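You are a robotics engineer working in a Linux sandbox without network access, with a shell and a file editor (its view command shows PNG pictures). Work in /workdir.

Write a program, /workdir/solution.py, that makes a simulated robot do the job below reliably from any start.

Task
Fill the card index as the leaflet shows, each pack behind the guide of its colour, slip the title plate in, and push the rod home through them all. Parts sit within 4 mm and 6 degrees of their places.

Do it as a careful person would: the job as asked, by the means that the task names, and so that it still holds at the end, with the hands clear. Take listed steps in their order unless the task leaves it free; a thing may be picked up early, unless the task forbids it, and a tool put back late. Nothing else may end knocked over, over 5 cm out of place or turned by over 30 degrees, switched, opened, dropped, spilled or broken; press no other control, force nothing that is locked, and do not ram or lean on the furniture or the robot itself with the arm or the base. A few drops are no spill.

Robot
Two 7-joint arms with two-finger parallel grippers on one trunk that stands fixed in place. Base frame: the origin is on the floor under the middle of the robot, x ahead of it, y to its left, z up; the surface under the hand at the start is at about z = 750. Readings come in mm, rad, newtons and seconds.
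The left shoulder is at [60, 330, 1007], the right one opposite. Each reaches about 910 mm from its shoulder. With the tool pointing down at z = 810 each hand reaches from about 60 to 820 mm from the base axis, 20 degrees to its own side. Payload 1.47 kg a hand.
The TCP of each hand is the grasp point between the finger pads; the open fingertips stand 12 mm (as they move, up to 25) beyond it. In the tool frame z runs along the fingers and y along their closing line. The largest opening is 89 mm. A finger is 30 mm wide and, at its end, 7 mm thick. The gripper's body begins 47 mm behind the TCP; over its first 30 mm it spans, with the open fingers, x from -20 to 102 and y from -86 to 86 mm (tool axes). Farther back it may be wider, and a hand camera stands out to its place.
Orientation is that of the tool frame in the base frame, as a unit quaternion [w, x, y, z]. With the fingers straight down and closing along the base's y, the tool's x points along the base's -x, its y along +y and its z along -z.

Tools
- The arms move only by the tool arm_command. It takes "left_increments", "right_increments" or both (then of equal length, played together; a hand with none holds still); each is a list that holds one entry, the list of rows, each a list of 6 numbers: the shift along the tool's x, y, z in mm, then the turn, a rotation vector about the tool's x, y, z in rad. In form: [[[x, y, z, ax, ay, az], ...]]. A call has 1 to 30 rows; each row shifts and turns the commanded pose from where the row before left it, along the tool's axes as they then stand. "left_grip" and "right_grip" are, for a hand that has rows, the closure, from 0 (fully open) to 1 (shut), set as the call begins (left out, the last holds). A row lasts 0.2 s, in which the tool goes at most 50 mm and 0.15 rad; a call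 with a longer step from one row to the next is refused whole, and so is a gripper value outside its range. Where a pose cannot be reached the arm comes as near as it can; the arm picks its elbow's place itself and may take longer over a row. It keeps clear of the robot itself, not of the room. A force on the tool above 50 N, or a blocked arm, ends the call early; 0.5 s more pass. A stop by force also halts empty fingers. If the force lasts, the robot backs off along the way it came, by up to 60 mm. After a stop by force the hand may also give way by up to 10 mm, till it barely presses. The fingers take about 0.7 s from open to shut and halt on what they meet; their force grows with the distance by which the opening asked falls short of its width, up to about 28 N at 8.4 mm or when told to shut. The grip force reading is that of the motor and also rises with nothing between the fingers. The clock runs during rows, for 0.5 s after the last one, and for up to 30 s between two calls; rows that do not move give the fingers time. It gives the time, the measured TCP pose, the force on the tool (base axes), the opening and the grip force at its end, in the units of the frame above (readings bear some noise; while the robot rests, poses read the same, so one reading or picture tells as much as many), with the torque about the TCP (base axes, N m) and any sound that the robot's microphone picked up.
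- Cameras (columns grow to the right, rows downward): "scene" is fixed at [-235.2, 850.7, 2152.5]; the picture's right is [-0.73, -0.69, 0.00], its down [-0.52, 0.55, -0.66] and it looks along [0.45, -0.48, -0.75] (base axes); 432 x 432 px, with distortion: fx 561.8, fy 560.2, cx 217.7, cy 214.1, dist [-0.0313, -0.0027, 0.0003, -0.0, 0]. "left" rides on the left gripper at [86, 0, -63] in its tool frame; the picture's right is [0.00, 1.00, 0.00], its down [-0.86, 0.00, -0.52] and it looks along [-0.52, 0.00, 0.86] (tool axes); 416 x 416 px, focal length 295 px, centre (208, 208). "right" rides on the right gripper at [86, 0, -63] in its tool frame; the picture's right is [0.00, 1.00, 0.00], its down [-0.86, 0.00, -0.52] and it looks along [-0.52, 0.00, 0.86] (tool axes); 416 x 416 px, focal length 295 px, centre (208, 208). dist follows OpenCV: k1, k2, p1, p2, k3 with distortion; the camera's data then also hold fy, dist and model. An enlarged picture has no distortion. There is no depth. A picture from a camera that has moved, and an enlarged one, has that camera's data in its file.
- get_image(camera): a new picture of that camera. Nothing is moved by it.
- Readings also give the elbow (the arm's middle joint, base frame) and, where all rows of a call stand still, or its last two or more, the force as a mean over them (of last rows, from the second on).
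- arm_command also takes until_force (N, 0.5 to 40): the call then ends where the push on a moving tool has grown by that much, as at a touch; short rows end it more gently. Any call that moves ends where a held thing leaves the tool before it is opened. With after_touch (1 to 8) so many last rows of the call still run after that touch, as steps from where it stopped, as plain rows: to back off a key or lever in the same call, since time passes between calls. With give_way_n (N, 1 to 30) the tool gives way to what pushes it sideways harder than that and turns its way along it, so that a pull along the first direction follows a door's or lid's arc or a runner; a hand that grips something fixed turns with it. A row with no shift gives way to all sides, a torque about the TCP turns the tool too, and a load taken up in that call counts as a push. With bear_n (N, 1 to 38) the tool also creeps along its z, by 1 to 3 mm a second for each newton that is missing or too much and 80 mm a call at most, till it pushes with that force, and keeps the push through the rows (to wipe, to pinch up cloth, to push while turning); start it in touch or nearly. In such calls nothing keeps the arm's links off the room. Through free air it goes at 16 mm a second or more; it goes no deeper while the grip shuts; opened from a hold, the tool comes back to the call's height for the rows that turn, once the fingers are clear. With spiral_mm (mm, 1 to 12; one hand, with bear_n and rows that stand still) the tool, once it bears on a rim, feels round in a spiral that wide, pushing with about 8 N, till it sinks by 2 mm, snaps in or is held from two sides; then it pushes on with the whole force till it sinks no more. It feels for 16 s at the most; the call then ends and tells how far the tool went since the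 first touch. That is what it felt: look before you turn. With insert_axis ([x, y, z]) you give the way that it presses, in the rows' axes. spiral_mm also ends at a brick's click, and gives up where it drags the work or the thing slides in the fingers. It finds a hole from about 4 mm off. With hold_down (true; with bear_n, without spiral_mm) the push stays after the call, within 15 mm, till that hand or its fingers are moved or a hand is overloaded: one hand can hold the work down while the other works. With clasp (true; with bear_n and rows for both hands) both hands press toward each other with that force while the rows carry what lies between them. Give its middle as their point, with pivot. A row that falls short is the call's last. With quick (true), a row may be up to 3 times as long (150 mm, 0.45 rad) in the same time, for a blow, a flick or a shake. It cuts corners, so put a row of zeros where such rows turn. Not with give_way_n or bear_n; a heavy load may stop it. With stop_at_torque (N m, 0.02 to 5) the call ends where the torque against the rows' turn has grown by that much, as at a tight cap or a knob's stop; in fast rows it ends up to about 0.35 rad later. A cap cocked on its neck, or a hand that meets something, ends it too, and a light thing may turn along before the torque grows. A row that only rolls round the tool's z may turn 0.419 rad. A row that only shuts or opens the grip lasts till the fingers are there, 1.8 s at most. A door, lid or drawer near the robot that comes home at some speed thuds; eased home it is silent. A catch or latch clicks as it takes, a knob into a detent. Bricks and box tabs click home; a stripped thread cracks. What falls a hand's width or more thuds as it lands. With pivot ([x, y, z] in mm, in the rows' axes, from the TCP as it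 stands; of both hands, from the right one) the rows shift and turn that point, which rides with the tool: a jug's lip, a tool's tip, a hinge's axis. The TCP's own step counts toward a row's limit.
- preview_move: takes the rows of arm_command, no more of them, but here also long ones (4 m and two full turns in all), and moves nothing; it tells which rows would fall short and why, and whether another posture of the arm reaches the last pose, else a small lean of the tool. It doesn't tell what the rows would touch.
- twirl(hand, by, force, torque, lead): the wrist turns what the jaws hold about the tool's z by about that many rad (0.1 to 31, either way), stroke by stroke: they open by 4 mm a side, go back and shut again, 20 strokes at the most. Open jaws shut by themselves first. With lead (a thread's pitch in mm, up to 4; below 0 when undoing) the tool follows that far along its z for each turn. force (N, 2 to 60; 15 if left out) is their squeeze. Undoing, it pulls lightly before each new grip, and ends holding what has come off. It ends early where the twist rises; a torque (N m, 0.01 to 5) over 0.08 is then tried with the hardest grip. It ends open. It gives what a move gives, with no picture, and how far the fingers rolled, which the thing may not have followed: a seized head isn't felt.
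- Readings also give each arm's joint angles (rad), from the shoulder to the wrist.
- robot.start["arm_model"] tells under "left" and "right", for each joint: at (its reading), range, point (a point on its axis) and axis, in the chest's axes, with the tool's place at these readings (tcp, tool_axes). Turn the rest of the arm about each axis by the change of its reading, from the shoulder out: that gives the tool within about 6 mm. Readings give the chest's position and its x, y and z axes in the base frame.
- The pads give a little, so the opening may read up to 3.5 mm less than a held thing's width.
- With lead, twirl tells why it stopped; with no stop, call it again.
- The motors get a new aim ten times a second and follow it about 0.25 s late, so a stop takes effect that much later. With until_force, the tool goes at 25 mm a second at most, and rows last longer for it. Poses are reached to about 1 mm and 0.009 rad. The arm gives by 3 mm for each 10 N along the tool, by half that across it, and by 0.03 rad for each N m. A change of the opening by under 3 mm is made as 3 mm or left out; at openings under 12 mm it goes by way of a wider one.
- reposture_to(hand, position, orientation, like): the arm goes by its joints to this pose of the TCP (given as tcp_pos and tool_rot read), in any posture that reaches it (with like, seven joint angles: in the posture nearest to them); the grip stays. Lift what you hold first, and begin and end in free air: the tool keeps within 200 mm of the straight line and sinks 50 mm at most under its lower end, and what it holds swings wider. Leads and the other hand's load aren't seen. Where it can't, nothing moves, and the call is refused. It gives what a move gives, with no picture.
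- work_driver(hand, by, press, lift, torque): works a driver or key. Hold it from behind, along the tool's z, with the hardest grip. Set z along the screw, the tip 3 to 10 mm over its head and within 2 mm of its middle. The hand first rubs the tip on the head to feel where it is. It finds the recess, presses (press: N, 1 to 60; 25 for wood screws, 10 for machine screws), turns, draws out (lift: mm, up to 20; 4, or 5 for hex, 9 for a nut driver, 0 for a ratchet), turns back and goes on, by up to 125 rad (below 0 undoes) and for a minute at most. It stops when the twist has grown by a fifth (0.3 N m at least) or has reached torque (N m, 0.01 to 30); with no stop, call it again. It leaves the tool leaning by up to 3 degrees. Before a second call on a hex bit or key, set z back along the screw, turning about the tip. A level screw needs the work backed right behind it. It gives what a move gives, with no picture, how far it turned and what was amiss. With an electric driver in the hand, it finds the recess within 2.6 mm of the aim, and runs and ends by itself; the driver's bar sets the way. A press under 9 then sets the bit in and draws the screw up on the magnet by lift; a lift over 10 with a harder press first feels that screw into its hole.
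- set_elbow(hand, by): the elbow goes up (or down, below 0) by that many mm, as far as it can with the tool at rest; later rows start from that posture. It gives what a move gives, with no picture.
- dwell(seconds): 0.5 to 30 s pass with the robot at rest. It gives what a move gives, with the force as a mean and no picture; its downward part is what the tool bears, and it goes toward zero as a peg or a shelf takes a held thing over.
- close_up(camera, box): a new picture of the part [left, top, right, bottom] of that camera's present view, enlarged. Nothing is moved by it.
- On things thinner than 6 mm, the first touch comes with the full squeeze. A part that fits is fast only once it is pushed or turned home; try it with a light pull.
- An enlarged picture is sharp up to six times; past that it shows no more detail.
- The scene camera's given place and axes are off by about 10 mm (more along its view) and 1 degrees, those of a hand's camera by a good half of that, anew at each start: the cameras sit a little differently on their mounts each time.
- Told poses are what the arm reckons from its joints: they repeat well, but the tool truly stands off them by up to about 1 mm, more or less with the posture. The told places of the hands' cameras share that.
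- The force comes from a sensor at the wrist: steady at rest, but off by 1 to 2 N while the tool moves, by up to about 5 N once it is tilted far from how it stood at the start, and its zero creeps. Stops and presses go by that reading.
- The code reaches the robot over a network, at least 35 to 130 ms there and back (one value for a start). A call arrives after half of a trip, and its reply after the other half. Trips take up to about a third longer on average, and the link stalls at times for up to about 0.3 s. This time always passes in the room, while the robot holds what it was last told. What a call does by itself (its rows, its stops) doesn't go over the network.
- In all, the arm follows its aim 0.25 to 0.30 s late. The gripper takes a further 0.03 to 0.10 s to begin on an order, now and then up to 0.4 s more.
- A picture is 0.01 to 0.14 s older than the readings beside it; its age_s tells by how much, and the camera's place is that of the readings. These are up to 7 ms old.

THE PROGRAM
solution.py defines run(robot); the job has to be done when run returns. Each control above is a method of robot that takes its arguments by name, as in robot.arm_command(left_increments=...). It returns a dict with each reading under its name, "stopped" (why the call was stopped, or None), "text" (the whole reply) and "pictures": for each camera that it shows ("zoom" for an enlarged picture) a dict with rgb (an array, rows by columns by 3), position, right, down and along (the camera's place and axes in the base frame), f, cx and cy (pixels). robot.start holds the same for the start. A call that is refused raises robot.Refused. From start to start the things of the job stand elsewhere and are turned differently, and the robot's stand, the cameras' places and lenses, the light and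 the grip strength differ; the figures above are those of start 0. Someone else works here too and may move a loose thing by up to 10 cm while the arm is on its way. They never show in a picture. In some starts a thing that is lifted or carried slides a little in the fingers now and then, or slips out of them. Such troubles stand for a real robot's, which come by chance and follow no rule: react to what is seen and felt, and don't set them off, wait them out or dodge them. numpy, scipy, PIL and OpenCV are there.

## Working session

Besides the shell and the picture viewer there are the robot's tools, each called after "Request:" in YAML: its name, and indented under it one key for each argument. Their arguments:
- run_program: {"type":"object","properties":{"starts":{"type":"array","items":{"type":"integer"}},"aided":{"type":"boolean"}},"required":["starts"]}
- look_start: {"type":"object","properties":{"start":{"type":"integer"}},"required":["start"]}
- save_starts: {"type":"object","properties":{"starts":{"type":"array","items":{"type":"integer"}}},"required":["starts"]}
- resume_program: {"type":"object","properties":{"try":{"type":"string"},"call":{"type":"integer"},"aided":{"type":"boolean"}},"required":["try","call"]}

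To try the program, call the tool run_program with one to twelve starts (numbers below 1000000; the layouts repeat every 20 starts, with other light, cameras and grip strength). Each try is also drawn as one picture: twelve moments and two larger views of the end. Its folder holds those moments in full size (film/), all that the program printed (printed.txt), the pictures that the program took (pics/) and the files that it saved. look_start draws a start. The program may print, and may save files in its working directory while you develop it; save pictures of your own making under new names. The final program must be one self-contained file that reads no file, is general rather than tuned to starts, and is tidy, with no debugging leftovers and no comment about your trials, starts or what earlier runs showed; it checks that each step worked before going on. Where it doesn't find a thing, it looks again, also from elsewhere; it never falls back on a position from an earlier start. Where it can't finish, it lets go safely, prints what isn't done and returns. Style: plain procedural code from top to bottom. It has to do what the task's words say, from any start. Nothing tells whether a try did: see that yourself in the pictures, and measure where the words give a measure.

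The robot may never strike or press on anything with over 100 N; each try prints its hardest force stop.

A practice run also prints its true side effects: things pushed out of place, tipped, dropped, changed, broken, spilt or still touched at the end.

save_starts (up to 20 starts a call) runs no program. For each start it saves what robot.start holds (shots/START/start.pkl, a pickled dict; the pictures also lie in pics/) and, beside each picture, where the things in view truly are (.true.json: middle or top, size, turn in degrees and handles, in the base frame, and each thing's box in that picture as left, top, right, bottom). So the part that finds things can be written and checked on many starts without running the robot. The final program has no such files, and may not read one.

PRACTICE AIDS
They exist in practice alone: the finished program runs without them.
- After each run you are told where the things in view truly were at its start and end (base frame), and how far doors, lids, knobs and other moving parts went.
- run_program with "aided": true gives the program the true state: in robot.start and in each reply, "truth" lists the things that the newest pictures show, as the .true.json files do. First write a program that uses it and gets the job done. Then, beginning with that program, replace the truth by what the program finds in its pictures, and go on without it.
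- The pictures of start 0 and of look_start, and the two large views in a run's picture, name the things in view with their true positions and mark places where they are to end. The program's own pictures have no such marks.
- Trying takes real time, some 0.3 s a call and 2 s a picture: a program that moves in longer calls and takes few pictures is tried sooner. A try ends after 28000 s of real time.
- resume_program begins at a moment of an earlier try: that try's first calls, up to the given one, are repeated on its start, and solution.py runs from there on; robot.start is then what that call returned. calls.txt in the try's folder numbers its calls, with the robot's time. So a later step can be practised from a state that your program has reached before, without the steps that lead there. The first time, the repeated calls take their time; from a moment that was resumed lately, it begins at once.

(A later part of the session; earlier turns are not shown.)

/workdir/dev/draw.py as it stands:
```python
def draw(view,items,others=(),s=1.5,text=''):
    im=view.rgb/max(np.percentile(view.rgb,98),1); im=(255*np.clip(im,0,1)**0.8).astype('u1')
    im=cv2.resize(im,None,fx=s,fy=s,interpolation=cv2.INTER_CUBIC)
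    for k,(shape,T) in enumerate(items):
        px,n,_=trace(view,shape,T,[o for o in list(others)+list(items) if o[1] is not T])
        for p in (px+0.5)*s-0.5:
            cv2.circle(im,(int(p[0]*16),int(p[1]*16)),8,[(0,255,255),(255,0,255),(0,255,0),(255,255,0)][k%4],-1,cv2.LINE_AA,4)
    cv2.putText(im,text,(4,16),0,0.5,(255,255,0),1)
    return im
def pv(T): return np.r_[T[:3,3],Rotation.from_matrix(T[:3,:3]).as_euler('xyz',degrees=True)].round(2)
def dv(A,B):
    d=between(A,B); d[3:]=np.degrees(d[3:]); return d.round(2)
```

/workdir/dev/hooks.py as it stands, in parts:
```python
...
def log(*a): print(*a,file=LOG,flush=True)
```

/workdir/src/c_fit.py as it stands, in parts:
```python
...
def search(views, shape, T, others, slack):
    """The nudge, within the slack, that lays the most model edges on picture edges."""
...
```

Request:
run_program:
  starts: [72,73,74,75,76,77,78,79,82,85]

```text
start 72: the program ran to its end; ended at 120 s after 65 calls; force stops 0; side effects: none; picture: runs/024_start72/film.png
truly, at the start (base frame, mm): index case middle [634.0, -3.0, 794.0], turned -89.0 degrees; index pack middle [598.0, 350.0, 795.0], turned 8.0 degrees; tab guide middle [671.0, -377.0, 805.0], turned 24.0 degrees; index pack middle [614.0, 243.0, 795.0], turned 8.0 degrees; tab guide middle [632.0, -289.0, 805.0], turned 24.0 degrees; index pack middle [587.0, 421.0, 795.0], turned 8.0 degrees; tab guide middle [684.0, -406.0, 805.0], turned 24.0 degrees; index pack middle [609.0, 279.0, 795.0], turned 8.0 degrees; index pack middle [593.0, 386.0, 795.0], turned 8.0 degrees; tab guide middle [658.0, -347.0, 805.0], turned 24.0 degrees; index pack middle [603.0, 314.0, 795.0], turned 8.0 degrees; tab guide middle [645.0, -318.0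, 805.0], turned 24.0 degrees; back stop middle [869.0, 300.0, 785.0], turned -18.0 degrees; title plate middle [606.0, -230.0, 778.0], turned 24.0 degrees; brass rod middle [780.0, -335.0, 770.0], turned 0.0 degrees
truly, at the end (base frame, mm): index case middle [609.0, 0.0, 794.0], turned -90.0 degrees; index pack middle [598.0, 350.0, 795.0], turned 8.0 degrees; tab guide middle [671.0, -377.0, 805.0], turned 24.0 degrees; index pack middle [614.0, 243.0, 795.0], turned 8.0 degrees; tab guide middle [632.0, -289.0, 805.0], turned 24.0 degrees; index pack middle [587.0, 421.0, 795.0], turned 8.0 degrees; tab guide middle [684.0, -406.0, 805.0], turned 24.0 degrees; index pack middle [609.0, 279.0, 795.0], turned 8.0 degrees; tab guide middle [619.0, -260.0, 805.0], turned 24.0 degrees; index pack middle [593.0, 386.0, 795.0], turned 8.0 degrees; tab guide middle [658.0, -347.0, 805.0], turned 24.0 degrees; index pack middle [603.0, 314.0, 795.0], turned 8.0 degrees; tab guide middle [645.0, -318.0, 805.0], turned 24.0 degrees; back stop middle [869.0, 300.0, 785.0], turned -18.0 degrees; title plate middle [606.0, -230.0, 778.0], turned 24.0 degrees; brass rod middle [780.0, -335.0, 770.0], turned 0.0 degrees
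Trouble: out of the left arm's reach
Trouble: out of the left arm's reach
Trouble: out of the left arm's reach
Trouble: out of the left arm's reach
Trouble: out of the left arm's reach
Not done: back stop, orange pack, orange guide, green pack, green guide, pink pack, pink guide, blue pack, blue guide, yellow pack, yellow guide, grey pack, grey guide, title plate, rod

start 73: the program ran to its end; ended at 1093 s after 672 calls; force stops 0; side effects: none; picture: runs/024_start73/film.png
truly, at the start (base frame, mm): index case middle [701.0, 67.0, 794.0], turned -54.0 degrees; index pack middle [553.0, 463.0, 795.0], turned 16.0 degrees; tab guide middle [643.0, -324.0, 805.0], turned 23.0 degrees; index pack middle [583.0, 359.0, 795.0], turned 16.0 degrees; tab guide middle [605.0, -236.0, 805.0], turned 23.0 degrees; index pack middle [533.0, 532.0, 795.0], turned 16.0 degrees; tab guide middle [655.0, -354.0, 805.0], turned 23.0 degrees; index pack middle [573.0, 394.0, 795.0], turned 16.0 degrees; tab guide middle [592.0, -207.0, 805.0], turned 23.0 degrees; index pack middle [543.0, 498.0, 795.0], turned 16.0 degrees; tab guide middle [630.0, -295.0, 805.0], turned 23.0 degrees; index pack middle [563.0, 428.0, 795.0], turned 16.0 degrees; tab guide middle [617.0, -265.0, 805.0], turned 23.0 degrees; back stop middle [809.0, 425.0, 785.0], turned 12.0 degrees; title plate middle [579.0, -177.0, 778.0], turned 23.0 degrees; brass rod middle [807.0, -212.0, 770.0], turned 33.0 degrees
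truly, at the end (base frame, mm): index case middle [565.0, -3.0, 794.0], turned -90.0 degrees; index pack middle [495.0, -1.0, 795.0], turned -90.0 degrees; tab guide middle [481.0, -2.0, 805.0], turned -90.0 degrees; index pack middle [524.0, -3.0, 795.0], turned -90.0 degrees; tab guide middle [509.0, -3.0, 805.0], turned -91.0 degrees; index pack middle [551.0, -3.0, 795.0], turned -90.0 degrees; tab guide middle [538.0, -3.0, 805.0], turned -90.0 degrees; index pack middle [580.0, -2.0, 795.0], turned -90.0 degrees; tab guide middle [565.0, -3.0, 805.0], turned -91.0 degrees; index pack middle [608.0, -2.0, 795.0], turned -90.0 degrees; tab guide middle [594.0, -3.0, 805.0], turned -90.0 degrees; index pack middle [635.0, -3.0, 795.0], turned -90.0 degrees; tab guide middle [622.0, -3.0, 805.0], turned -90.0 degrees; back stop middle [655.0, -3.0, 793.0], turned -90.0 degrees; title plate middle [460.0, -2.0, 819.0], turned -91.0 degrees; brass rod middle [557.0, -3.0, 769.0], turned -90.0 degrees
Trouble: the left hand did not get there (stopped in row 5 (left hand): the held thing left the tool; the commanded pose is now the measured one)
Trouble: the right hand did not get there (stopped in row 5 (right hand): the held thing left the tool; the commanded pose is now the measured one)
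Trouble: the left hand did not get there (out of reach)
The card index is filled.

start 74: the program ran to its end; ended at 1009 s after 630 calls; force stops 0; side effects: none; picture: runs/024_start74/film.png
truly, at the start (base frame, mm): index case middle [565.0, 36.0, 794.0], turned 134.0 degrees; index pack middle [474.0, 329.0, 795.0], turned -26.0 degrees; tab guide middle [484.0, -374.0, 805.0], turned -6.0 degrees; index pack middle [426.0, 233.0, 795.0], turned -26.0 degrees; tab guide middle [494.0, -279.0, 805.0], turned -6.0 degrees; index pack middle [506.0, 394.0, 795.0], turned -26.0 degrees; tab guide middle [481.0, -406.0, 805.0], turned -6.0 degrees; index pack middle [442.0, 265.0, 795.0], turned -26.0 degrees; tab guide middle [497.0, -247.0, 805.0], turned -6.0 degrees; index pack middle [490.0, 362.0, 795.0], turned -26.0 degrees; tab guide middle [487.0, -342.0, 805.0], turned -6.0 degrees; index pack middle [458.0, 297.0, 795.0], turned -26.0 degrees; tab guide middle [490.0, -310.0, 805.0], turned -6.0 degrees; back stop middle [686.0, 268.0, 785.0], turned -26.0 degrees; title plate middle [500.0, -215.0, 778.0], turned -6.0 degrees; brass rod middle [626.0, -307.0, 770.0], turned 18.0 degrees
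truly, at the end (base frame, mm): index case middle [484.0, 0.0, 794.0], turned -89.0 degrees; index pack middle [414.0, -1.0, 795.0], turned -89.0 degrees; tab guide middle [401.0, 0.0, 805.0], turned -89.0 degrees; index pack middle [443.0, 0.0, 795.0], turned -90.0 degrees; tab guide middle [428.0, -1.0, 805.0], turned -90.0 degrees; index pack middle [470.0, 0.0, 795.0], turned -90.0 degrees; tab guide middle [456.0, 0.0, 805.0], turned -90.0 degrees; index pack middle [499.0, 0.0, 795.0], turned -89.0 degrees; tab guide middle [484.0, 0.0, 805.0], turned -89.0 degrees; index pack middle [527.0, 0.0, 795.0], turned -89.0 degrees; tab guide middle [513.0, 1.0, 805.0], turned -89.0 degrees; index pack middle [554.0, 0.0, 795.0], turned -89.0 degrees; tab guide middle [541.0, 1.0, 805.0], turned -89.0 degrees; back stop middle [574.0, 1.0, 793.0], turned -89.0 degrees; title plate middle [379.0, 0.0, 819.0], turned -90.0 degrees; brass rod middle [476.0, -1.0, 769.0], turned -90.0 degrees
The card index is filled.

start 75: the simulator could not run this start; take another

start 76: the simulator could not run this start; take another

start 77: the program ran to its end; ended at 216 s after 122 calls; force stops 0; side effects: none; picture: runs/024_start77/film.png
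truly, at the start (base frame, mm): index case middle [699.0, 99.0, 794.0], turned 88.0 degrees; index pack middle [564.0, 379.0, 795.0], turned 7.0 degrees; tab guide middle [625.0, -312.0, 805.0], turned 1.0 degrees; index pack middle [577.0, 272.0, 795.0], turned 7.0 degrees; tab guide middle [624.0, -216.0, 805.0], turned 1.0 degrees; index pack middle [555.0, 451.0, 795.0], turned 7.0 degrees; tab guide middle [625.0, -344.0, 805.0], turned 1.0 degrees; index pack middle [573.0, 308.0, 795.0], turned 7.0 degrees; tab guide middle [623.0, -184.0, 805.0], turned 1.0 degrees; index pack middle [560.0, 415.0, 795.0], turned 7.0 degrees; tab guide middle [625.0, -280.0, 805.0], turned 1.0 degrees; index pack middle [569.0, 344.0, 795.0], turned 7.0 degrees; tab guide middle [624.0, -248.0, 805.0], turned 1.0 degrees; back stop middle [735.0, 352.0, 785.0], turned 34.0 degrees; title plate middle [623.0, -152.0, 778.0], turned 1.0 degrees; brass rod middle [778.0, -158.0, 770.0], turned 7.0 degrees
truly, at the end (base frame, mm): index case middle [699.0, 99.0, 794.0], turned 88.0 degrees; index pack middle [564.0, 379.0, 795.0], turned 7.0 degrees; tab guide middle [625.0, -312.0, 805.0], turned 1.0 degrees; index pack middle [577.0, 272.0, 795.0], turned 7.0 degrees; tab guide middle [624.0, -216.0, 805.0], turned 1.0 degrees; index pack middle [555.0, 451.0, 795.0], turned 7.0 degrees; tab guide middle [625.0, -344.0, 805.0], turned 1.0 degrees; index pack middle [573.0, 308.0, 795.0], turned 7.0 degrees; tab guide middle [623.0, -184.0, 805.0], turned 1.0 degrees; index pack middle [560.0, 415.0, 795.0], turned 7.0 degrees; tab guide middle [625.0, -280.0, 805.0], turned 1.0 degrees; index pack middle [569.0, 344.0, 795.0], turned 7.0 degrees; tab guide middle [624.0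, -248.0, 805.0], turned 1.0 degrees; back stop middle [735.0, 352.0, 785.0], turned 34.0 degrees; title plate middle [623.0, -152.0, 778.0], turned 1.0 degrees; brass rod middle [778.0, -158.0, 770.0], turned 7.0 degrees
Trouble: the right camera could not be checked against the case
Trouble: the right camera could not be checked against the case
Trouble: the right camera could not be checked against the case
Trouble: the right camera could not be checked against the case
Trouble: the right camera could not be checked against the case
Not done: finding the parts, turning the case, back stop, orange pack, orange guide, green pack, green guide, pink pack, pink guide, blue pack, blue guide, yellow pack, yellow guide, grey pack, grey guide, title plate, rod

start 78: the simulator could not run this start; take another

start 79: the program ran to its end; ended at 1093 s after 705 calls; force stops 1, the hardest at 50 N; side effects: index label on the floor; picture: runs/024_start79/film.png
truly, at the start (base frame, mm): index case middle [514.0, -52.0, 794.0], turned -97.0 degrees; index pack middle [476.0, 246.0, 795.0], turned -4.0 degrees; tab guide middle [536.0, -408.0, 805.0], turned 8.0 degrees; index pack middle [468.0, 139.0, 795.0], turned -4.0 degrees; tab guide middle [523.0, -313.0, 805.0], turned 8.0 degrees; index pack middle [482.0, 318.0, 795.0], turned -4.0 degrees; tab guide middle [541.0, -440.0, 805.0], turned 8.0 degrees; index pack middle [471.0, 175.0, 795.0], turned -4.0 degrees; tab guide middle [518.0, -282.0, 805.0], turned 8.0 degrees; index pack middle [479.0, 282.0, 795.0], turned -4.0 degrees; tab guide middle [532.0, -377.0, 805.0], turned 8.0 degrees; index pack middle [474.0, 210.0, 795.0], turned -4.0 degrees; tab guide middle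 [527.0, -345.0, 805.0], turned 8.0 degrees; back stop middle [644.0, 267.0, 785.0], turned -13.0 degrees; title plate middle [514.0, -250.0, 778.0], turned 8.0 degrees; brass rod middle [692.0, -388.0, 770.0], turned -10.0 degrees
truly, at the end (base frame, mm): index case middle [483.0, 0.0, 794.0], turned -90.0 degrees; index pack middle [413.0, 0.0, 795.0], turned -90.0 degrees; tab guide middle [399.0, 0.0, 805.0], turned -90.0 degrees; index pack middle [441.0, -1.0, 795.0], turned -90.0 degrees; tab guide middle [427.0, 0.0, 805.0], turned -90.0 degrees; index pack middle [469.0, 1.0, 795.0], turned -90.0 degrees; tab guide middle [455.0, 0.0, 805.0], turned -89.0 degrees; index pack middle [497.0, -1.0, 795.0], turned -90.0 degrees; tab guide middle [483.0, 0.0, 805.0], turned -90.0 degrees; index pack middle [525.0, 0.0, 795.0], turned -90.0 degrees; tab guide middle [511.0, 0.0, 805.0], turned -90.0 degrees; index pack middle [553.0, 1.0, 795.0], turned -90.0 degrees; tab guide middle [539.0, 0.0, 805.0], turned -90.0 degrees; back stop middle [573.0, 1.0, 793.0], turned -90.0 degrees; brass rod middle [692.0, -388.0, 770.0], turned -10.0 degrees; guide sorter middle [527.0, -345.0, 763.0], turned 8.0 degrees
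Trouble: the right hand did not get there (stopped in row 19 (right hand): the force on the tool passed its limit at 50 N (the readings are from after the stop); the commanded pose is now the measured one)
Trouble: the case was not where it had stood
Trouble: the right hand did not get there (stopped in row 5 (right hand): the held thing left the tool; the commanded pose is now the measured one)
Trouble: the right hand did not get there (stopped in row 5 (right hand): the held thing left the tool; the commanded pose is now the measured one)
Trouble: the right hand did not get there (stopped in row 18 (right hand): the held thing left the tool; the commanded pose is now the measured one)
Trouble: the fingers missed the title plate
Trouble: the fingers missed the title plate
Trouble: the fingers missed the title plate
Trouble: the fingers missed the title plate
Not done: title plate, rod

start 82: the simulator could not run this start; take another

start 85: the program ran to its end; ended at 1016 s after 642 calls; force stops 0; side effects: none; picture: runs/024_start85/film.png
truly, at the start (base frame, mm): index case middle [567.0, 61.0, 794.0], turned 162.0 degrees; index pack middle [387.0, 215.0, 795.0], turned 5.0 degrees; tab guide middle [493.0, -320.0, 805.0], turned -10.0 degrees; index pack middle [396.0, 107.0, 795.0], turned 5.0 degrees; tab guide middle [509.0, -225.0, 805.0], turned -10.0 degrees; index pack middle [381.0, 287.0, 795.0], turned 5.0 degrees; tab guide middle [488.0, -351.0, 805.0], turned -10.0 degrees; index pack middle [393.0, 143.0, 795.0], turned 5.0 degrees; tab guide middle [515.0, -194.0, 805.0], turned -10.0 degrees; index pack middle [384.0, 251.0, 795.0], turned 5.0 degrees; tab guide middle [499.0, -288.0, 805.0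], turned -10.0 degrees; index pack middle [390.0, 179.0, 795.0], turned 5.0 degrees; tab guide middle [504.0, -257.0, 805.0], turned -10.0 degrees; back stop middle [646.0, 252.0, 785.0], turned -29.0 degrees; title plate middle [520.0, -162.0, 778.0], turned -10.0 degrees; brass rod middle [644.0, -399.0, 770.0], turned 5.0 degrees
truly, at the end (base frame, mm): index case middle [482.0, -24.0, 794.0], turned -90.0 degrees; index pack middle [413.0, -26.0, 795.0], turned -89.0 degrees; tab guide middle [399.0, -25.0, 805.0], turned -90.0 degrees; index pack middle [440.0, -25.0, 795.0], turned -90.0 degrees; tab guide middle [426.0, -24.0, 805.0], turned -90.0 degrees; index pack middle [468.0, -24.0, 795.0], turned -90.0 degrees; tab guide middle [454.0, -24.0, 805.0], turned -90.0 degrees; index pack middle [497.0, -23.0, 795.0], turned -90.0 degrees; tab guide middle [483.0, -24.0, 805.0], turned -90.0 degrees; index pack middle [525.0, -24.0, 795.0], turned -90.0 degrees; tab guide middle [511.0, -24.0, 805.0], turned -90.0 degrees; index pack middle [552.0, -23.0, 795.0], turned -90.0 degrees; tab guide middle [539.0, -23.0, 805.0], turned -90.0 degrees; back stop middle [572.0, -24.0, 793.0], turned -90.0 degrees; title plate middle [377.0, -25.0, 819.0], turned -89.0 degrees; brass rod middle [474.0, -24.0, 769.0], turned -89.0 degrees
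The card index is filled.
```

```bash
cd /workdir && grep -E -B3 -A3 'STOP|SHORT|ELBOW|TROUBLE' runs/024_start79/log.txt | cut -c1-330 | head -120
```

```text
  settle right 4.6 [-0.01 -0.12  0.54] 0.46 F [-0.2  0.1  0.2] w 36.7 j3 0.14
  glide 106.4 right {'pace': 3, 'until_force': 4} miss [ 0.   -0.03 -0.34 -0.    0.   -0.09] F [-0.2  0.2  0.3] w 36.7 False
  jaws 107.8 right 0 13.5 27.9 F [-0.3  0.2  1. ]
  STOP 112.1 stopped in row 19 (right hand): the force on the tool passed its limit at 50 N (the readings are from after the stop); the commanded pose is now the m
  glide 112.1 right {'pace': 20} miss [ -1.96   1.1  -15.4   -0.46  -0.46  -0.  ] F [-0.7 -0.3  1.8] w 13.5 True
TROUBLE 112.1 call 59 the right hand did not get there (stopped in row 19 (right hand): the force on the tool passed its limit at 50 N (the readings are from after the stop); the commanded pose is now the measured one)
  STOP 113.2 stopped in row 3 (right hand): the force on the tool changed by as much as was asked; the commanded pose now lies on the row's line, as far along as t
  glide 113.2 right {'pace': 5, 'until_force': 6} miss [ -0.48   1.68 -22.16  -0.     0.    -0.11] F [0.3 0.4 0.7] w 13.2 True
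  jaws 114.4 right 28.2 28.4 0.0 F [-0.1  0.2  0.3]
  match case 0.63 [380.9   -7.82 750.1    0.1   -0.05 -87.78]
--
  fit 011 case l 0.86 d [-0.15 -0.35  0.44 -0.05 -0.07  0.05] at [380.55  -7.68 750.44  -0.05  -0.07 -87.73]
  fit 012 case l 0.15 d [-2.56  0.49  1.09  0.07 -0.03  0.66] at [380.94  -5.1  751.53   0.07  -0.03 -87.06]
  match case 0.66 [376.5  -85.71 749.63   0.03   0.09 -85.35]
TROUBLE 176.3 call 104 the case was not where it had stood
  jaws 188.5 right 36 36.5 0.1 F [ 0.1  0.1 -0.1]
  fit 013 case r 0.88 d [ 0.58  0.63  0.4  -0.07  0.08  0.15] at [377.17 -86.23 750.4   -0.07   0.08 -85.2 ]
  fit 014 case r 0.85 d [ 0.13 -0.28  0.01 -0.08 -0.03  0.03] at [376.9  -86.38 750.41  -0.08  -0.03 -85.17]
--
  settle right 2.7 [ 0.07  0.13 -0.02] 0.31 F [-0.3  0.6  0.2] w 17.3 j3 0.065
  glide 556.4 right {'pace': 3, 'until_force': 4} miss [0.28 0.01 0.42 0.23 0.02 0.21] F [-0.2  0.3  0.6] w 17.3 False
  jaws 557.8 right 0 2.4 24.5 F [-0.4  0.1  0.7]
  STOP 559.3 stopped in row 5 (right hand): the held thing left the tool; the commanded pose is now the measured one
  glide 559.3 right {'pace': 8} miss [ 0.21 -0.1  -0.21 -0.4  -0.14  0.15] F [-0.4  0.3  0.3] w 0.0 True
TROUBLE 559.3 call 364 the right hand did not get there (stopped in row 5 (right hand): the held thing left the tool; the commanded pose is now the measured one)
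  jaws 563.5 right 16.4 16.7 0.0 F [-0.3  0.7  0.4]
  fit 078 pink guide r 0.84 d [ 0.08  0.53 -0.    0.11 -0.02 -0.29] at [ 517.9  -281.66  758.      0.11   -0.02    7.73]
  fit 079 pink guide r 0.84 d [ 0.02 -0.21 -0.01 -0.04  0.01  0.15] at [ 517.95 -281.86  757.98    0.07   -0.01    7.88]
  settle right 1.5 [0.43 0.29 0.72] 0.46 F [0.  0.3 0.4] w 16.7 j3 0.063
  glide 572.4 right {'pace': 3, 'until_force': 4} miss [-0.33 -0.39 -0.22  0.22  0.13  0.31] F [-0.3  0.3  0.7] w 16.7 False
  jaws 573.8 right 0 2.4 24.8 F [-0.1  0.   0.8]
  STOP 575.7 stopped in row 5 (right hand): the held thing left the tool; the commanded pose is now the measured one
  glide 575.7 right {'pace': 8} miss [ 0.25 -0.1  -0.35  0.15  0.21  0.22] F [-0.2  0.6  0.1] w 0.0 True
TROUBLE 575.7 call 377 the right hand did not get there (stopped in row 5 (right hand): the held thing left the tool; the commanded pose is now the measured one)
  jaws 580.1 right 16.4 16.7 0.0 F [-0.5  0.1  0.5]
  fit 080 pink guide r 0.75 d [-3.61  1.4   0.03  0.26 -0.02 -0.01] at [ 514.12 -281.32  758.03    0.26   -0.02    8.01]
  fit 081 pink guide r 0.8 d [ 4.35 -0.79 -0.04 -0.45  0.05 -0.15] at [ 518.53 -281.49  757.98   -0.2     0.03    7.85]
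--
  settle right 1.5 [ 0.13 -0.03 -0.01] 0.28 F [-0.2  0.6  0.6] w 16.7 j3 0.016
  glide 999.8 right {'pace': 3, 'until_force': 4} miss [ 0.36  0.89 -0.39  0.31  0.48  0.21] F [-0.2  0.6  0.5] w 16.7 False
  jaws 1001.2 right 0 2.4 24.7 F [-0.2  1.1  0.5]
  STOP 1007.2 stopped in row 18 (right hand): the held thing left the tool; the commanded pose is now the measured one
  glide 1007.2 right {'pace': 28} miss [ 0.1   0.39  0.07  0.08  0.08 -0.14] F [0.  0.1 0.2] w 0.0 True
TROUBLE 1007.2 call 645 the right hand did not get there (stopped in row 18 (right hand): the held thing left the tool; the commanded pose is now the measured one)
  jaws 1014.0 right 16.4 16.7 0.0 F [0.  0.7 0.2]
  fit 152 title plate r 0.8 d [-3.28  0.26  0.02  0.1  -0.02 -0.21] at [ 510.15 -250.71  758.02    0.1    -0.02    7.81]
  fit 153 title plate r 0.87 d [-1.    0.35  0.01  0.26 -0.01  0.22] at [ 509.12 -250.49  758.03    0.36   -0.03    8.03]
--
  glide 1024.8 right {'pace': 3, 'until_force': 4} miss [ 0.56  0.11  0.13 -0.    0.   -0.12] F [-0.1  0.6  0.4] w 16.7 False
  jaws 1026.1 right 0 0.0 22.7 F [-0.1  0.7  0.4]
  jaws 1027.7 right 16.7 18.1 0.1 F [-0.1  0.7  0.4]
TROUBLE 1027.7 call 659 the fingers missed the title plate
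  jaws 1032.5 right 16.4 18.1 0.0 F [0.  0.4 0.3]
  fit 154 title plate r 0.79 d [-1.08  0.06  0.03  0.24 -0.01  0.57] at [ 512.35 -250.6   758.03    0.24   -0.01    8.58]
  fit 155 title plate r 0.79 d [ 2.25  0.28 -0.01 -0.29  0.   -0.51] at [ 514.54 -249.98  758.02   -0.04   -0.      8.07]
--
  glide 1044.9 right {'pace': 3, 'until_force': 4} miss [-0.11 -0.17 -0.38 -0.11 -0.01  0.28] F [0.1 0.4 0.2] w 18.1 False
  jaws 1046.2 right 0 0.0 22.7 F [0.  0.5 0.1]
  jaws 1047.7 right 18.1 18.9 0.1 F [0.  0.4 0.1]
TROUBLE 1047.7 call 674 the fingers missed the title plate
  jaws 1052.5 right 16.4 15.9 0.1 F [0.  0.2 0.3]
  fit 156 title plate r 0.86 d [ 2.81  0.41 -0.05  0.17 -0.01 -0.24] at [ 516.16 -249.71  757.95    0.17   -0.01    7.78]
  fit 157 title plate r 0.8 d [ 1.37 -0.08 -0.04  0.2  -0.01  0.34] at [ 517.53 -249.61  757.91    0.37   -0.02    8.12]
--
  glide 1065.0 right {'pace': 3, 'until_force': 4} miss [ 0.45  0.07  0.31 -0.13  0.22 -0.02] F [0.  0.4 0.3] w 15.9 False
  jaws 1066.4 right 0 0.0 22.3 F [0.  0.6 0.3]
  jaws 1068.0 right 15.9 16.7 0.1 F [0.1 0.6 0.2]
TROUBLE 1068.0 call 689 the fingers missed the title plate
  jaws 1072.8 right 16.4 16.7 0.1 F [-0.1  0.4  0.5]
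  fit 158 title plate r 0.72 d [ 3.3  -0.45  0.   -0.1   0.01 -0.09] at [ 516.76 -250.5   758.     -0.1     0.01    7.93]
  fit 159 title plate r 0.77 d [ 3.56  0.95 -0.06  0.92 -0.    0.11] at [ 520.15 -249.07  757.94    0.82    0.      8.03]
--
  glide 1082.8 right {'pace': 3, 'until_force': 4} miss [-0.71 -0.07 -0.16 -0.    0.   -0.11] F [0.4 0.4 0.1] w 16.7 False
  jaws 1084.2 right 0 0.0 22.7 F [0.4 0.3 0. ]
  jaws 1085.6 right 16.7 18.1 0.0 F [0.4 0.3 0.1]
TROUBLE 1085.6 call 702 the fingers missed the title plate
== clear_away call 702 t 1085.6
```

```bash
cd /workdir && grep -E '^==|STOP|SHORT|ELBOW|TROUBLE' runs/024_start73/log.txt | cut -c1-600; for s in 74 85; do grep -E 'STOP|SHORT|ELBOW|TROUBLE' runs/024_start$s/log.txt | cut -c1-100; done
```

```text
== turn_case call 40 t 64.7
  STOP 107.3 stopped in row 5 (left hand): the force on the tool changed by as much as was asked; the commanded pose now lies on the row's line, as far along as th
== back stop call 60 t 115.9
== orange pack call 96 t 169.1
== orange guide call 133 t 221.8
== green pack call 174 t 281.6
== green guide call 211 t 338.6
== pink pack call 249 t 393.2
== pink guide call 285 t 447.8
== blue pack call 322 t 503.7
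  STOP 534.2 stopped in row 5 (left hand): the held thing left the tool; the commanded pose is now the measured one
TROUBLE 534.2 call 339 the left hand did not get there (stopped in row 5 (left hand): the held thing left the tool; the commanded pose is now the measured one)
== blue guide call 374 t 587.0
== yellow pack call 410 t 644.4
== yellow guide call 447 t 707.2
  STOP 729.6 stopped in row 5 (right hand): the held thing left the tool; the commanded pose is now the measured one
TROUBLE 729.6 call 462 the right hand did not get there (stopped in row 5 (right hand): the held thing left the tool; the commanded pose is now the measured one)
== grey pack call 500 t 788.3
== grey guide call 536 t 848.9
== title plate call 572 t 906.1
== thread_rod call 607 t 959.9
  SHORT left [ 444.2    77.1  1018.1   179.89   -8.76   89.36] goal [ 444.09   44.79 1008.43  180.    -10.     89.61] other [ 290.5     7.5   785.4  -149.73   -0.19  179.83] ['left hand out of reach, approached as far as the arm can: row 7 (row 7: the arm would meet the other arm; short by 34.0 mm and 0.017 rad)', "left joints allow a turn about the tool's z of: [2.793, 0.0]"] J [ 0.05  0.01  0.6   1.87 -0.13  1.35  2.24] [ 0.73  0.47  0.4   2.   -0.42  1.23 -1.76]
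TROUBLE 1014.3 call 634 the left hand did not get there (out of reach)
  STOP 1076.0 stopped in row 4 (right hand): the force on the tool changed by as much as was asked; the commanded pose now lies on the row's line, as far along as t
== clear_away call 669 t 1083.9
  STOP 999.7 stopped in row 4 (right hand): the force on the tool changed by as much as was asked; t
```

```bash
cd /workdir && ls shots | tr '\n' ' '; echo; cat dev/lib.py; cat dev/t14.py | head -50; python3 - <<'E'
import re,glob
for r in ['023_start60','024_start73','024_start79','024_start74','024_start85']:
    print(r)
    for l in open(f'/workdir/runs/{r}/log.txt'):
        m=re.search(r'fit (\d+) (.*) (lr|rl) ([\d.]+) d \[(.*?)\]',l)
        if m:
            d=[float(x) for x in m.group(5).split()]
            if max(map(abs,d[:3]))>3 or max(map(abs,d[3:]))>1.5: print('  ',l.strip()[:130])
E
```

```text
0 1 10 11 12 13 14 15 16 17 18 19 2 3 4 5 6 7 8 9 
import glob, pickle, json, time, sys
from PIL import Image
for _f in sorted(glob.glob('/workdir/src/*.py')):
    exec(compile(open(_f).read(),_f,'exec'))
exec(open('/workdir/dev/draw.py').read())
def told_eye(p):
    return pose(p['position'],Rotation.from_matrix(np.column_stack([p['right'],p['down'],p['along']])).as_matrix())
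def truth_pose(t):
    T=pose([*t['centre'][:2],t['foot_top_z'][0]],turn(Z,t['yaw']))
    if t['name']=='index case': T=T@pose([0,-104,0])
    if t['name']=='brass rod': T[2,3]=t['centre'][2]
    return T
def sheet(ims,cols,out='/workdir/v/a.png'):
    ims=list(ims)
    while len(ims)%cols: ims.append(ims[0]*0)
    Image.fromarray(np.vstack([np.hstack(ims[i:i+cols]) for i in range(0,len(ims),cols)])).save(out)
np.set_printoptions(precision=2,suppress=True,linewidth=170)
def fat(d):
    v=view_of(d,d['eye']); v.tool=d['tool']; v.arm={'left':LEFT,'right':RIGHT}[d['hand']]
    v.hands=[(SimpleNamespace(blocks=b),T) for b,T in d['hands']]; return v
def refine(shape,samples,minw=15,prior=3.0,mirror=True):
    """samples: (views, T, others, slack). Offsets of each model line, with all poses free."""
    E=shape.edges; ax=abs(E[:,3:6]).argmax(1); P=E[:,:3].copy(); sg=np.ones((len(E),3))
    if mirror: sg[:,0]=np.where(P[:,0]<0,-1,1); sg[ax==0,0]=0; P[:,0]=abs(P[:,0])
    P[np.arange(len(E)),ax]=0
    keys,gid=np.unique(np.c_[ax,P.round(1)],axis=0,return_inverse=True); G=len(keys)
    rows=[]
    for views,T,others,slack in samples:
        T,q=fit(views,shape,T,slack,others)
        if q<0.45: continue
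        A=[]
        for v in views:
            rays=E[:,:3]-apply(inverse(T),v.eye[:3,3]); sl=np.linalg.norm(np.cross(E[:,3:6],rays/np.linalg.norm(rays,axis=1,keepdims=True)),axis=1)
            keep=unhidden(v,apply(T,E[:,:3]),[(shape,T),*others])&(sl>0.2)
            px,n,g=trace(v,shape,T,others)
            if len(px)!=keep.sum() or not len(px): continue
            pk,off=edge_peaks(v,px,n,np.arange(-5,5.1,.5)); A.append((g,pk,off,gid[keep],sg[keep]))
        if A: rows.append(([np.concatenate(c) for c in zip(*A)],slack))
    D=np.zeros((G,3)); steps=np.zeros((len(rows),6))
    for width in (2,1.5,1.2,1,.8,.7,.7):
        N=6*len(rows); H=np.zeros((3*G+N,)*2); b=np.zeros(3*G+N); W=np.zeros(G); C=np.zeros(G)
        for k,((g,pk,off,id_,s),slack) in enumerate(rows):
            pred=g@steps[k]+(g[:,:3]*s*D[id_]).sum(1)
            m=pk*np.exp(-.5*((off-pred[:,None])/width)**2); j=np.arange(len(g)),m.argmax(1); w=m[j]
            J=np.zeros((len(g),3*G+6)); 
            for c in range(3): J[np.arange(len(g)),3*id_+c]=g[:,c]*s[:,c]
            J[:,3*G:]=g; idx=np.r_[np.arange(3*G),3*G+6*k+np.arange(6)]
            H[np.ix_(idx,idx)]+=(J.T*w)@J; b[idx]+=(J.T*w)@off[j]; np.add.at(W,id_,w); np.add.at(C,id_,1)
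            H[idx[-6:],idx[-6:]]+=1/slack**2
        H[np.arange(3*G),np.arange(3*G)]+=prior
        x=np.linalg.solve(H,b); D=x[:3*G].reshape(G,3); steps=x[3*G:].reshape(-1,6)
    print(len(rows),'fits')
    for k,d,w,c in zip(keys,D,W,C):
        if c>minw: print('xyz'[int(k[0])],k[1:],'->',(k[1:]+d).round(2),'seen',round(w/c,2),int(c))
def load_overview(r,calibrated=True):
    D=pickle.load(open(r+'/overview.pkl','rb')); V=[fat(d) for d in D['views']]
    for v in V: v.eye=v.tool@(D['mounts'][v.arm.name] if calibrated else MOUNT)
    TR=D['truth']
    def named(n):
        out=[]
        for T in sorted([truth_pose(t) for t in TR if t['name']==n],key=lambda T:T[1,3]):
            if not out or apart(out[-1],T)[0]>3: out.append(T)
        return out
    P=named('index pack'); G=named('tab guide'); t={}
    t['case']=named('index case')[0]; t['back stop']=named('back stop')[0]; t['rod']=named('brass rod')[0]
    t['rack']=P[0]@pose((0,90,-8)); t['sorter']=named('title plate')[0]@pose((0,-96,-8))
    for c,y in zip('yellow pink orange grey green blue'.split(),RACK_SLOTS): t[c+' pack']=t['rack']@y
    for c,y in zip('blue grey green orange yellow pink'.split(),SORTER_SLOTS): t[c+' guide']=t['sorter']@y; t['cradle']=t['rod']@pose((0,7,-20))
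    t['title plate']=t['sorter']@pose((0,96,8))
    return V,t,D
GOOD=[r for r in sorted(glob.glob('/workdir/runs/01[7-9]_*')) if r[-2:] not in('47','49') and glob.glob(r+'/overview.pkl')]
exec(open('/workdir/dev/lib.py').read())
R=SimpleNamespace(start=pickle.load(open('/workdir/shots/0/start.pkl','rb'))); connect(R)
def elbow(arm,T):
    j=posture(arm,T)
    if j is None: return 'None'
    return '%.1f:%d'%(j[2],arm.side*solve_joints(arm,T,j[2])[1][1])
for x in (380,420,480):
  for y in (-60,0,60,130):
    case.local=pose((x,y,750),turn(Z,-90)); out=[]
    for arm in (LEFT,RIGHT):
        for d in (345,400,450):
            target=apply(case.local,(0,40,70)); T=aimed(arm,target,pointing(np.degrees(np.arctan2(target[1],280)),23),d); out.append(f'{T[0,3]:.0f},{T[1,3]:.0f} '+elbow(arm,T))
        for dx in (112,150,190): out.append('w'+elbow(arm,pose((x-dx,100*arm.side,1080),pointing(10*arm.side,15))))
        out.append('|')
    print(x,y,*out)
023_start60
   fit 016 back stop lr 0.53 d [ 0.08 -0.31  2.72  0.28  1.7   0.21] at [591.77   0.13 873.09   0.3    1.72 -89.37]
   fit 038 orange guide rl 0.74 d [ 3.63 -0.03  0.63 -0.26  0.16 -0.49] at [556.52  -4.83 871.63  -0.42   0.16 -90.57]
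   fit 078 pink guide rl 0.66 d [-7.01  0.96  0.66  0.38  0.01 -0.08] at [500.94   5.51 870.22   0.38  -0.15 -90.  ]
   fit 098 blue guide rl 0.61 d [-5.34  0.71  0.51  0.16  0.11  0.25] at [471.68   3.5  871.     0.08   0.36 -89.1 ]
024_start73
   fit 035 orange guide rl 0.64 d [-0.32  0.89 -1.54  0.72 -2.58  0.25] at [622.12  -1.5  868.56   0.72  -2.75 -90.42]
   fit 087 pack lr 0.81 d [-7.73  0.02 -5.17 -0.08  6.74 -0.1 ] at [548.87   6.13 866.03   0.08   6.74 -90.73]
024_start79
   fit 084 pink guide rl 0.72 d [ 0.86  0.4  -4.82 -0.16 -0.64 -0.6 ] at [484.1   -0.49 864.51  -0.24  -0.4  -91.08]
024_start74
   fit 106 pack lr 0.72 d [-4.99 -0.43  1.56  0.15  0.12 -0.25] at [441.82   3.31 871.68   0.16  -0.2  -90.33]
   fit 126 pack lr 0.65 d [-7.56 -0.14  0.85  0.38 -0.09 -0.2 ] at [415.42   5.66 870.55   0.38  -0.09 -89.8 ]
024_start85
   fit 056 green guide rl 0.69 d [-4.46  0.7   0.04  0.46 -0.01 -0.01] at [509.74 -19.14 871.04   0.3   -0.01 -89.69]
```

Request:
save_starts:
  starts: [1000,1001,1002,1003,1004,1005,1006,1007,1008,1009,1010,1011,1012,1013,1014,1015,1016,1017,1018,1019]

```text
shots/1000: start.pkl, pics/000_scene.true.json, pics/000_right.true.json, pics/000_left.true.json
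shots/1001: start.pkl, pics/000_scene.true.json, pics/000_right.true.json, pics/000_left.true.json
shots/1002: start.pkl, pics/000_scene.true.json, pics/000_right.true.json, pics/000_left.true.json
shots/1003: start.pkl, pics/000_scene.true.json, pics/000_right.true.json, pics/000_left.true.json
shots/1004: start.pkl, pics/000_scene.true.json, pics/000_right.true.json, pics/000_left.true.json
shots/1005: start.pkl, pics/000_scene.true.json, pics/000_right.true.json, pics/000_left.true.json
shots/1006: start.pkl, pics/000_scene.true.json, pics/000_right.true.json, pics/000_left.true.json
shots/1007: start.pkl, pics/000_scene.true.json, pics/000_right.true.json, pics/000_left.true.json
shots/1008: start.pkl, pics/000_scene.true.json, pics/000_right.true.json, pics/000_left.true.json
shots/1009: start.pkl, pics/000_scene.true.json, pics/000_right.true.json, pics/000_left.true.json
shots/1010: start.pkl, pics/000_scene.true.json, pics/000_right.true.json, pics/000_left.true.json
shots/1011: start.pkl, pics/000_scene.true.json, pics/000_right.true.json, pics/000_left.true.json
shots/1012: start.pkl, pics/000_scene.true.json, pics/000_right.true.json, pics/000_left.true.json
shots/1013: start.pkl, pics/000_scene.true.json, pics/000_right.true.json, pics/000_left.true.json
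shots/1014: start.pkl, pics/000_scene.true.json, pics/000_right.true.json, pics/000_left.true.json
shots/1015: start.pkl, pics/000_scene.true.json, pics/000_right.true.json, pics/000_left.true.json
shots/1016: start.pkl, pics/000_scene.true.json, pics/000_right.true.json, pics/000_left.true.json
shots/1017: start.pkl, pics/000_scene.true.json, pics/000_right.true.json, pics/000_left.true.json
shots/1018: start.pkl, pics/000_scene.true.json, pics/000_right.true.json, pics/000_left.true.json
shots/1019: start.pkl, pics/000_scene.true.json, pics/000_right.true.json, pics/000_left.true.json
```

Request:
save_starts:
  starts: [1020,1021,1022,1023,1024,1025,1026,1027,1028,1029,1030,1031,1032,1033,1034,1035,1036,1037,1038,1039]

```text
shots/1020: start.pkl, pics/000_scene.true.json, pics/000_right.true.json, pics/000_left.true.json
shots/1021: start.pkl, pics/000_scene.true.json, pics/000_right.true.json, pics/000_left.true.json
shots/1022: start.pkl, pics/000_scene.true.json, pics/000_right.true.json, pics/000_left.true.json
shots/1023: start.pkl, pics/000_scene.true.json, pics/000_right.true.json, pics/000_left.true.json
shots/1024: start.pkl, pics/000_scene.true.json, pics/000_right.true.json, pics/000_left.true.json
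shots/1025: start.pkl, pics/000_scene.true.json, pics/000_right.true.json, pics/000_left.true.json
shots/1026: start.pkl, pics/000_scene.true.json, pics/000_right.true.json, pics/000_left.true.json
shots/1027: start.pkl, pics/000_scene.true.json, pics/000_right.true.json, pics/000_left.true.json
shots/1028: start.pkl, pics/000_scene.true.json, pics/000_right.true.json, pics/000_left.true.json
shots/1029: start.pkl, pics/000_scene.true.json, pics/000_right.true.json, pics/000_left.true.json
shots/1030: start.pkl, pics/000_scene.true.json, pics/000_right.true.json, pics/000_left.true.json
shots/1031: start.pkl, pics/000_scene.true.json, pics/000_right.true.json, pics/000_left.true.json
shots/1032: start.pkl, pics/000_scene.true.json, pics/000_right.true.json, pics/000_left.true.json
shots/1033: start.pkl, pics/000_scene.true.json, pics/000_right.true.json, pics/000_left.true.json
shots/1034: start.pkl, pics/000_scene.true.json, pics/000_right.true.json, pics/000_left.true.json
shots/1035: start.pkl, pics/000_scene.true.json, pics/000_right.true.json, pics/000_left.true.json
shots/1036: start.pkl, pics/000_scene.true.json, pics/000_right.true.json, pics/000_left.true.json
shots/1037: start.pkl, pics/000_scene.true.json, pics/000_right.true.json, pics/000_left.true.json
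shots/1038: start.pkl, pics/000_scene.true.json, pics/000_right.true.json, pics/000_left.true.json
shots/1039: start.pkl, pics/000_scene.true.json, pics/000_right.true.json, pics/000_left.true.json
```

```bash
cd /workdir && cat > dev/dist.py <<'E'
import json,glob,pickle,numpy as np
def truths(n):
    out={}
    for f in glob.glob(f'/workdir/shots/{n}/pics/*.true.json'):
        d=json.load(open(f)); d=d if isinstance(d,list) else d.get('things',d)
        for t in d: out[(t['name'],tuple(np.round(t['centre'])))]=t
    return list(out.values())
if __name__=='__main__':
    ns=sorted(int(p.split('/')[-1]) for p in glob.glob('/workdir/shots/*'))
    for n in sorted(ns,key=lambda n:(n%20,n)):
        T=truths(n); s=f'{n:5d}'
        for name in ('index case','back stop','brass rod','title plate'):
            t=[t for t in T if t['name']==name]
            s+=' | %4.0f %4.0f %4.0f'%(*t[0]['centre'][:2],t[0]['yaw']) if t else ' | ------------- '
        P=np.array([t['centre'] for t in T if t['name']=='index pack'])
        if len(P): s+=' | %4.0f %4.0f'%tuple(P.mean(0)[:2])
        print(s)
E
python3 dev/dist.py
```

```text
    0 |  610   67  104 |  662  247  -39 |  752 -264  -21 |  510 -169   17 |  491  281
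 1000 |  610   67  104 |  662  247  -39 |  752 -264  -21 |  510 -169   17 |  491  281
 1020 |  610   67  104 |  662  247  -39 |  752 -264  -21 |  510 -169   17 |  491  281
    1 |  645  -36 -167 |  698  215  -30 |  705 -320   18 |  502 -225  -10 |  560  251
 1001 |  645  -36 -167 |  698  215  -30 |  705 -320   18 |  502 -225  -10 |  560  251
 1021 |  645  -36 -167 |  698  215  -30 |  705 -320   18 |  502 -225  -10 |  560  251
    2 |  568   66  117 |  663  343  -29 |  750 -167    3 |  450 -106   10 |  465  315
 1002 |  568   66  117 |  663  343  -29 |  750 -167    3 |  450 -106   10 |  465  315
 1022 |  568   66  117 |  663  343  -29 |  750 -167    3 |  450 -106   10 |  465  315
    3 |  472   -3   77 |  571  203   30 |  636 -342  -12 |  419 -153   -3 |  437  216
 1003 |  472   -2   77 |  571  203   30 |  637 -342  -12 |  419 -152   -3 |  437  216
 1023 |  472   -2   77 |  571  203   30 |  637 -342  -12 |  419 -152   -3 |  437  216
    4 |  422   20  102 |  598  172   21 |  597 -377  -14 |  420 -264   18 |  419  249
 1004 |  422   20  102 |  598  172   21 |  597 -377  -14 |  420 -264   18 |  419  248
 1024 |  422   20  102 |  598  172   21 |  597 -377  -14 |  420 -264   18 |  419  249
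    5 |  567   61  162 |  646  252  -29 |  644 -399    5 |  520 -162  -10 |  388  197
 1005 |  567   61  162 |  646  252  -29 |  644 -399    5 |  520 -162  -10 |  388  197
 1025 |  567   61  162 |  646  252  -29 |  644 -399    5 |  520 -162  -10 |  388  197
    6 |  441  -33  124 |  520  372  -23 |  570 -279  -16 |  417 -208  -19 |  331  270
 1006 |  441  -34  124 |  520  372  -23 |  570 -279  -16 |  417 -208  -19 |  331  270
 1026 |  441  -33  124 |  520  372  -23 |  570 -279  -16 |  417 -208  -19 |  331  270
    7 |  625  120  107 |  805  373   39 |  719 -125    8 |  527  -43   10 |  534  466
 1007 |  625  119  107 |  805  373   39 |  719 -125    8 |  527  -44   10 |  535  466
 1027 |  625  120  107 |  805  373   39 |  719 -125    8 |  527  -43   10 |  534  466
    8 |  498   44   56 |  527  423    4 |  521 -269   -3 |  379 -127  -16 |  375  444
 1008 |  498   44   56 |  527  423    4 |  521 -269   -3 |  379 -127  -16 |  375  444
 1028 |  498   44   56 |  527  423    4 |  521 -269   -3 |  379 -127  -16 |  375  444
    9 |  506  116  158 |  545  275    1 |  598 -275   26 |  402 -137  -28 |  379  391
 1009 |  506  116  158 |  545  275    1 |  598 -275   26 |  402 -137  -28 |  379  391
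 1029 |  506  116  158 |  545  275    1 |  598 -275   26 |  402 -137  -28 |  379  391
   10 |  594  -15  -92 |  738  263  -19 |  737 -241   -1 |  511 -233   35 |  515  273
 1010 |  594  -15  -92 |  738  263  -19 |  737 -241   -1 |  511 -233   35 |  515  273
 1030 |  594  -15  -92 |  738  263  -19 |  737 -241   -1 |  511 -233   35 |  515  273
   11 |  672  -26  -34 |  721  202  -40 |  793 -325   -2 |  467  -55    4 |  527  330
 1011 |  672  -26  -34 |  721  202  -40 |  793 -325   -2 |  467  -54    4 |  527  331
 1031 |  672  -26  -34 |  721  202  -40 |  793 -325   -2 |  467  -54    4 |  527  331
   12 |  634   -3  -89 |  869  300  -18 |  780 -335    0 |  606 -230   24 |  601  332
 1012 |  634   -3  -89 |  869  300  -18 |  780 -335    0 |  606 -230   24 |  601  332
 1032 |  634   -3  -89 |  869  300  -18 |  780 -335    0 |  606 -230   24 |  601  332
   13 |  701   67  -54 |  809  425   12 |  807 -212   33 |  579 -177   23 |  558  446
 1013 |  701   67  -54 |  809  425   12 |  807 -212   33 |  579 -177   23 |  558  446
 1033 |  701   67  -54 |  809  425   12 |  807 -212   33 |  579 -177   23 |  558  446
   14 |  565   36  134 |  686  268  -26 |  626 -307   18 |  500 -215   -6 |  466  313
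 1014 |  565   36  134 |  686  268  -26 |  626 -307   18 |  500 -215   -6 |  466  313
 1034 |  565   36  134 |  686  268  -26 |  626 -307   18 |  500 -215   -6 |  466  313
   15 |  589   75   59 |  710  279  -16 |  676 -326   12 |  550 -106  -21 |  457  380
 1015 |  589   75   59 |  710  279  -16 |  676 -326   12 |  550 -106  -21 |  457  380
 1035 |  589   75   59 |  710  279  -16 |  676 -326   12 |  550 -106  -21 |  457  380
   16 |  522   62   -4 |  697  244  -37 |  703 -324   16 |  416 -154    4 |  522  398
 1016 |  522   62   -4 |  697  244  -37 |  703 -324   16 |  416 -154    4 |  522  398
 1036 |  522   62   -4 |  697  244  -37 |  703 -324   16 |  416 -154    4 |  522  398
   17 |  699   99   88 |  735  352   34 |  778 -158    7 |  623 -152    1 |  566  362
 1017 |  699   99   88 |  735  352   34 |  778 -158    7 |  623 -152    1 |  566  362
 1037 |  699   99   88 |  735  352   34 |  778 -158    7 |  623 -152    1 |  566  362
   18 |  576  142   86 |  791  294   22 |  675 -183  -17 |  408 -179    3 |  458  352
 1018 |  576  142   86 |  791  294   22 |  675 -183  -17 |  408 -179    3 |  458  352
 1038 |  576  142   86 |  791  294   22 |  675 -183  -17 |  408 -179    3 |  458  352
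   19 |  514  -52  -97 |  644  267  -13 |  692 -388  -10 |  514 -250    8 |  475  228
 1019 |  514  -52  -97 |  644  267  -14 |  692 -388  -10 |  514 -250    8 |  475  228
 1039 |  514  -52  -97 |  644  267  -13 |  692 -388  -10 |  514 -250    8 |  475  228
```

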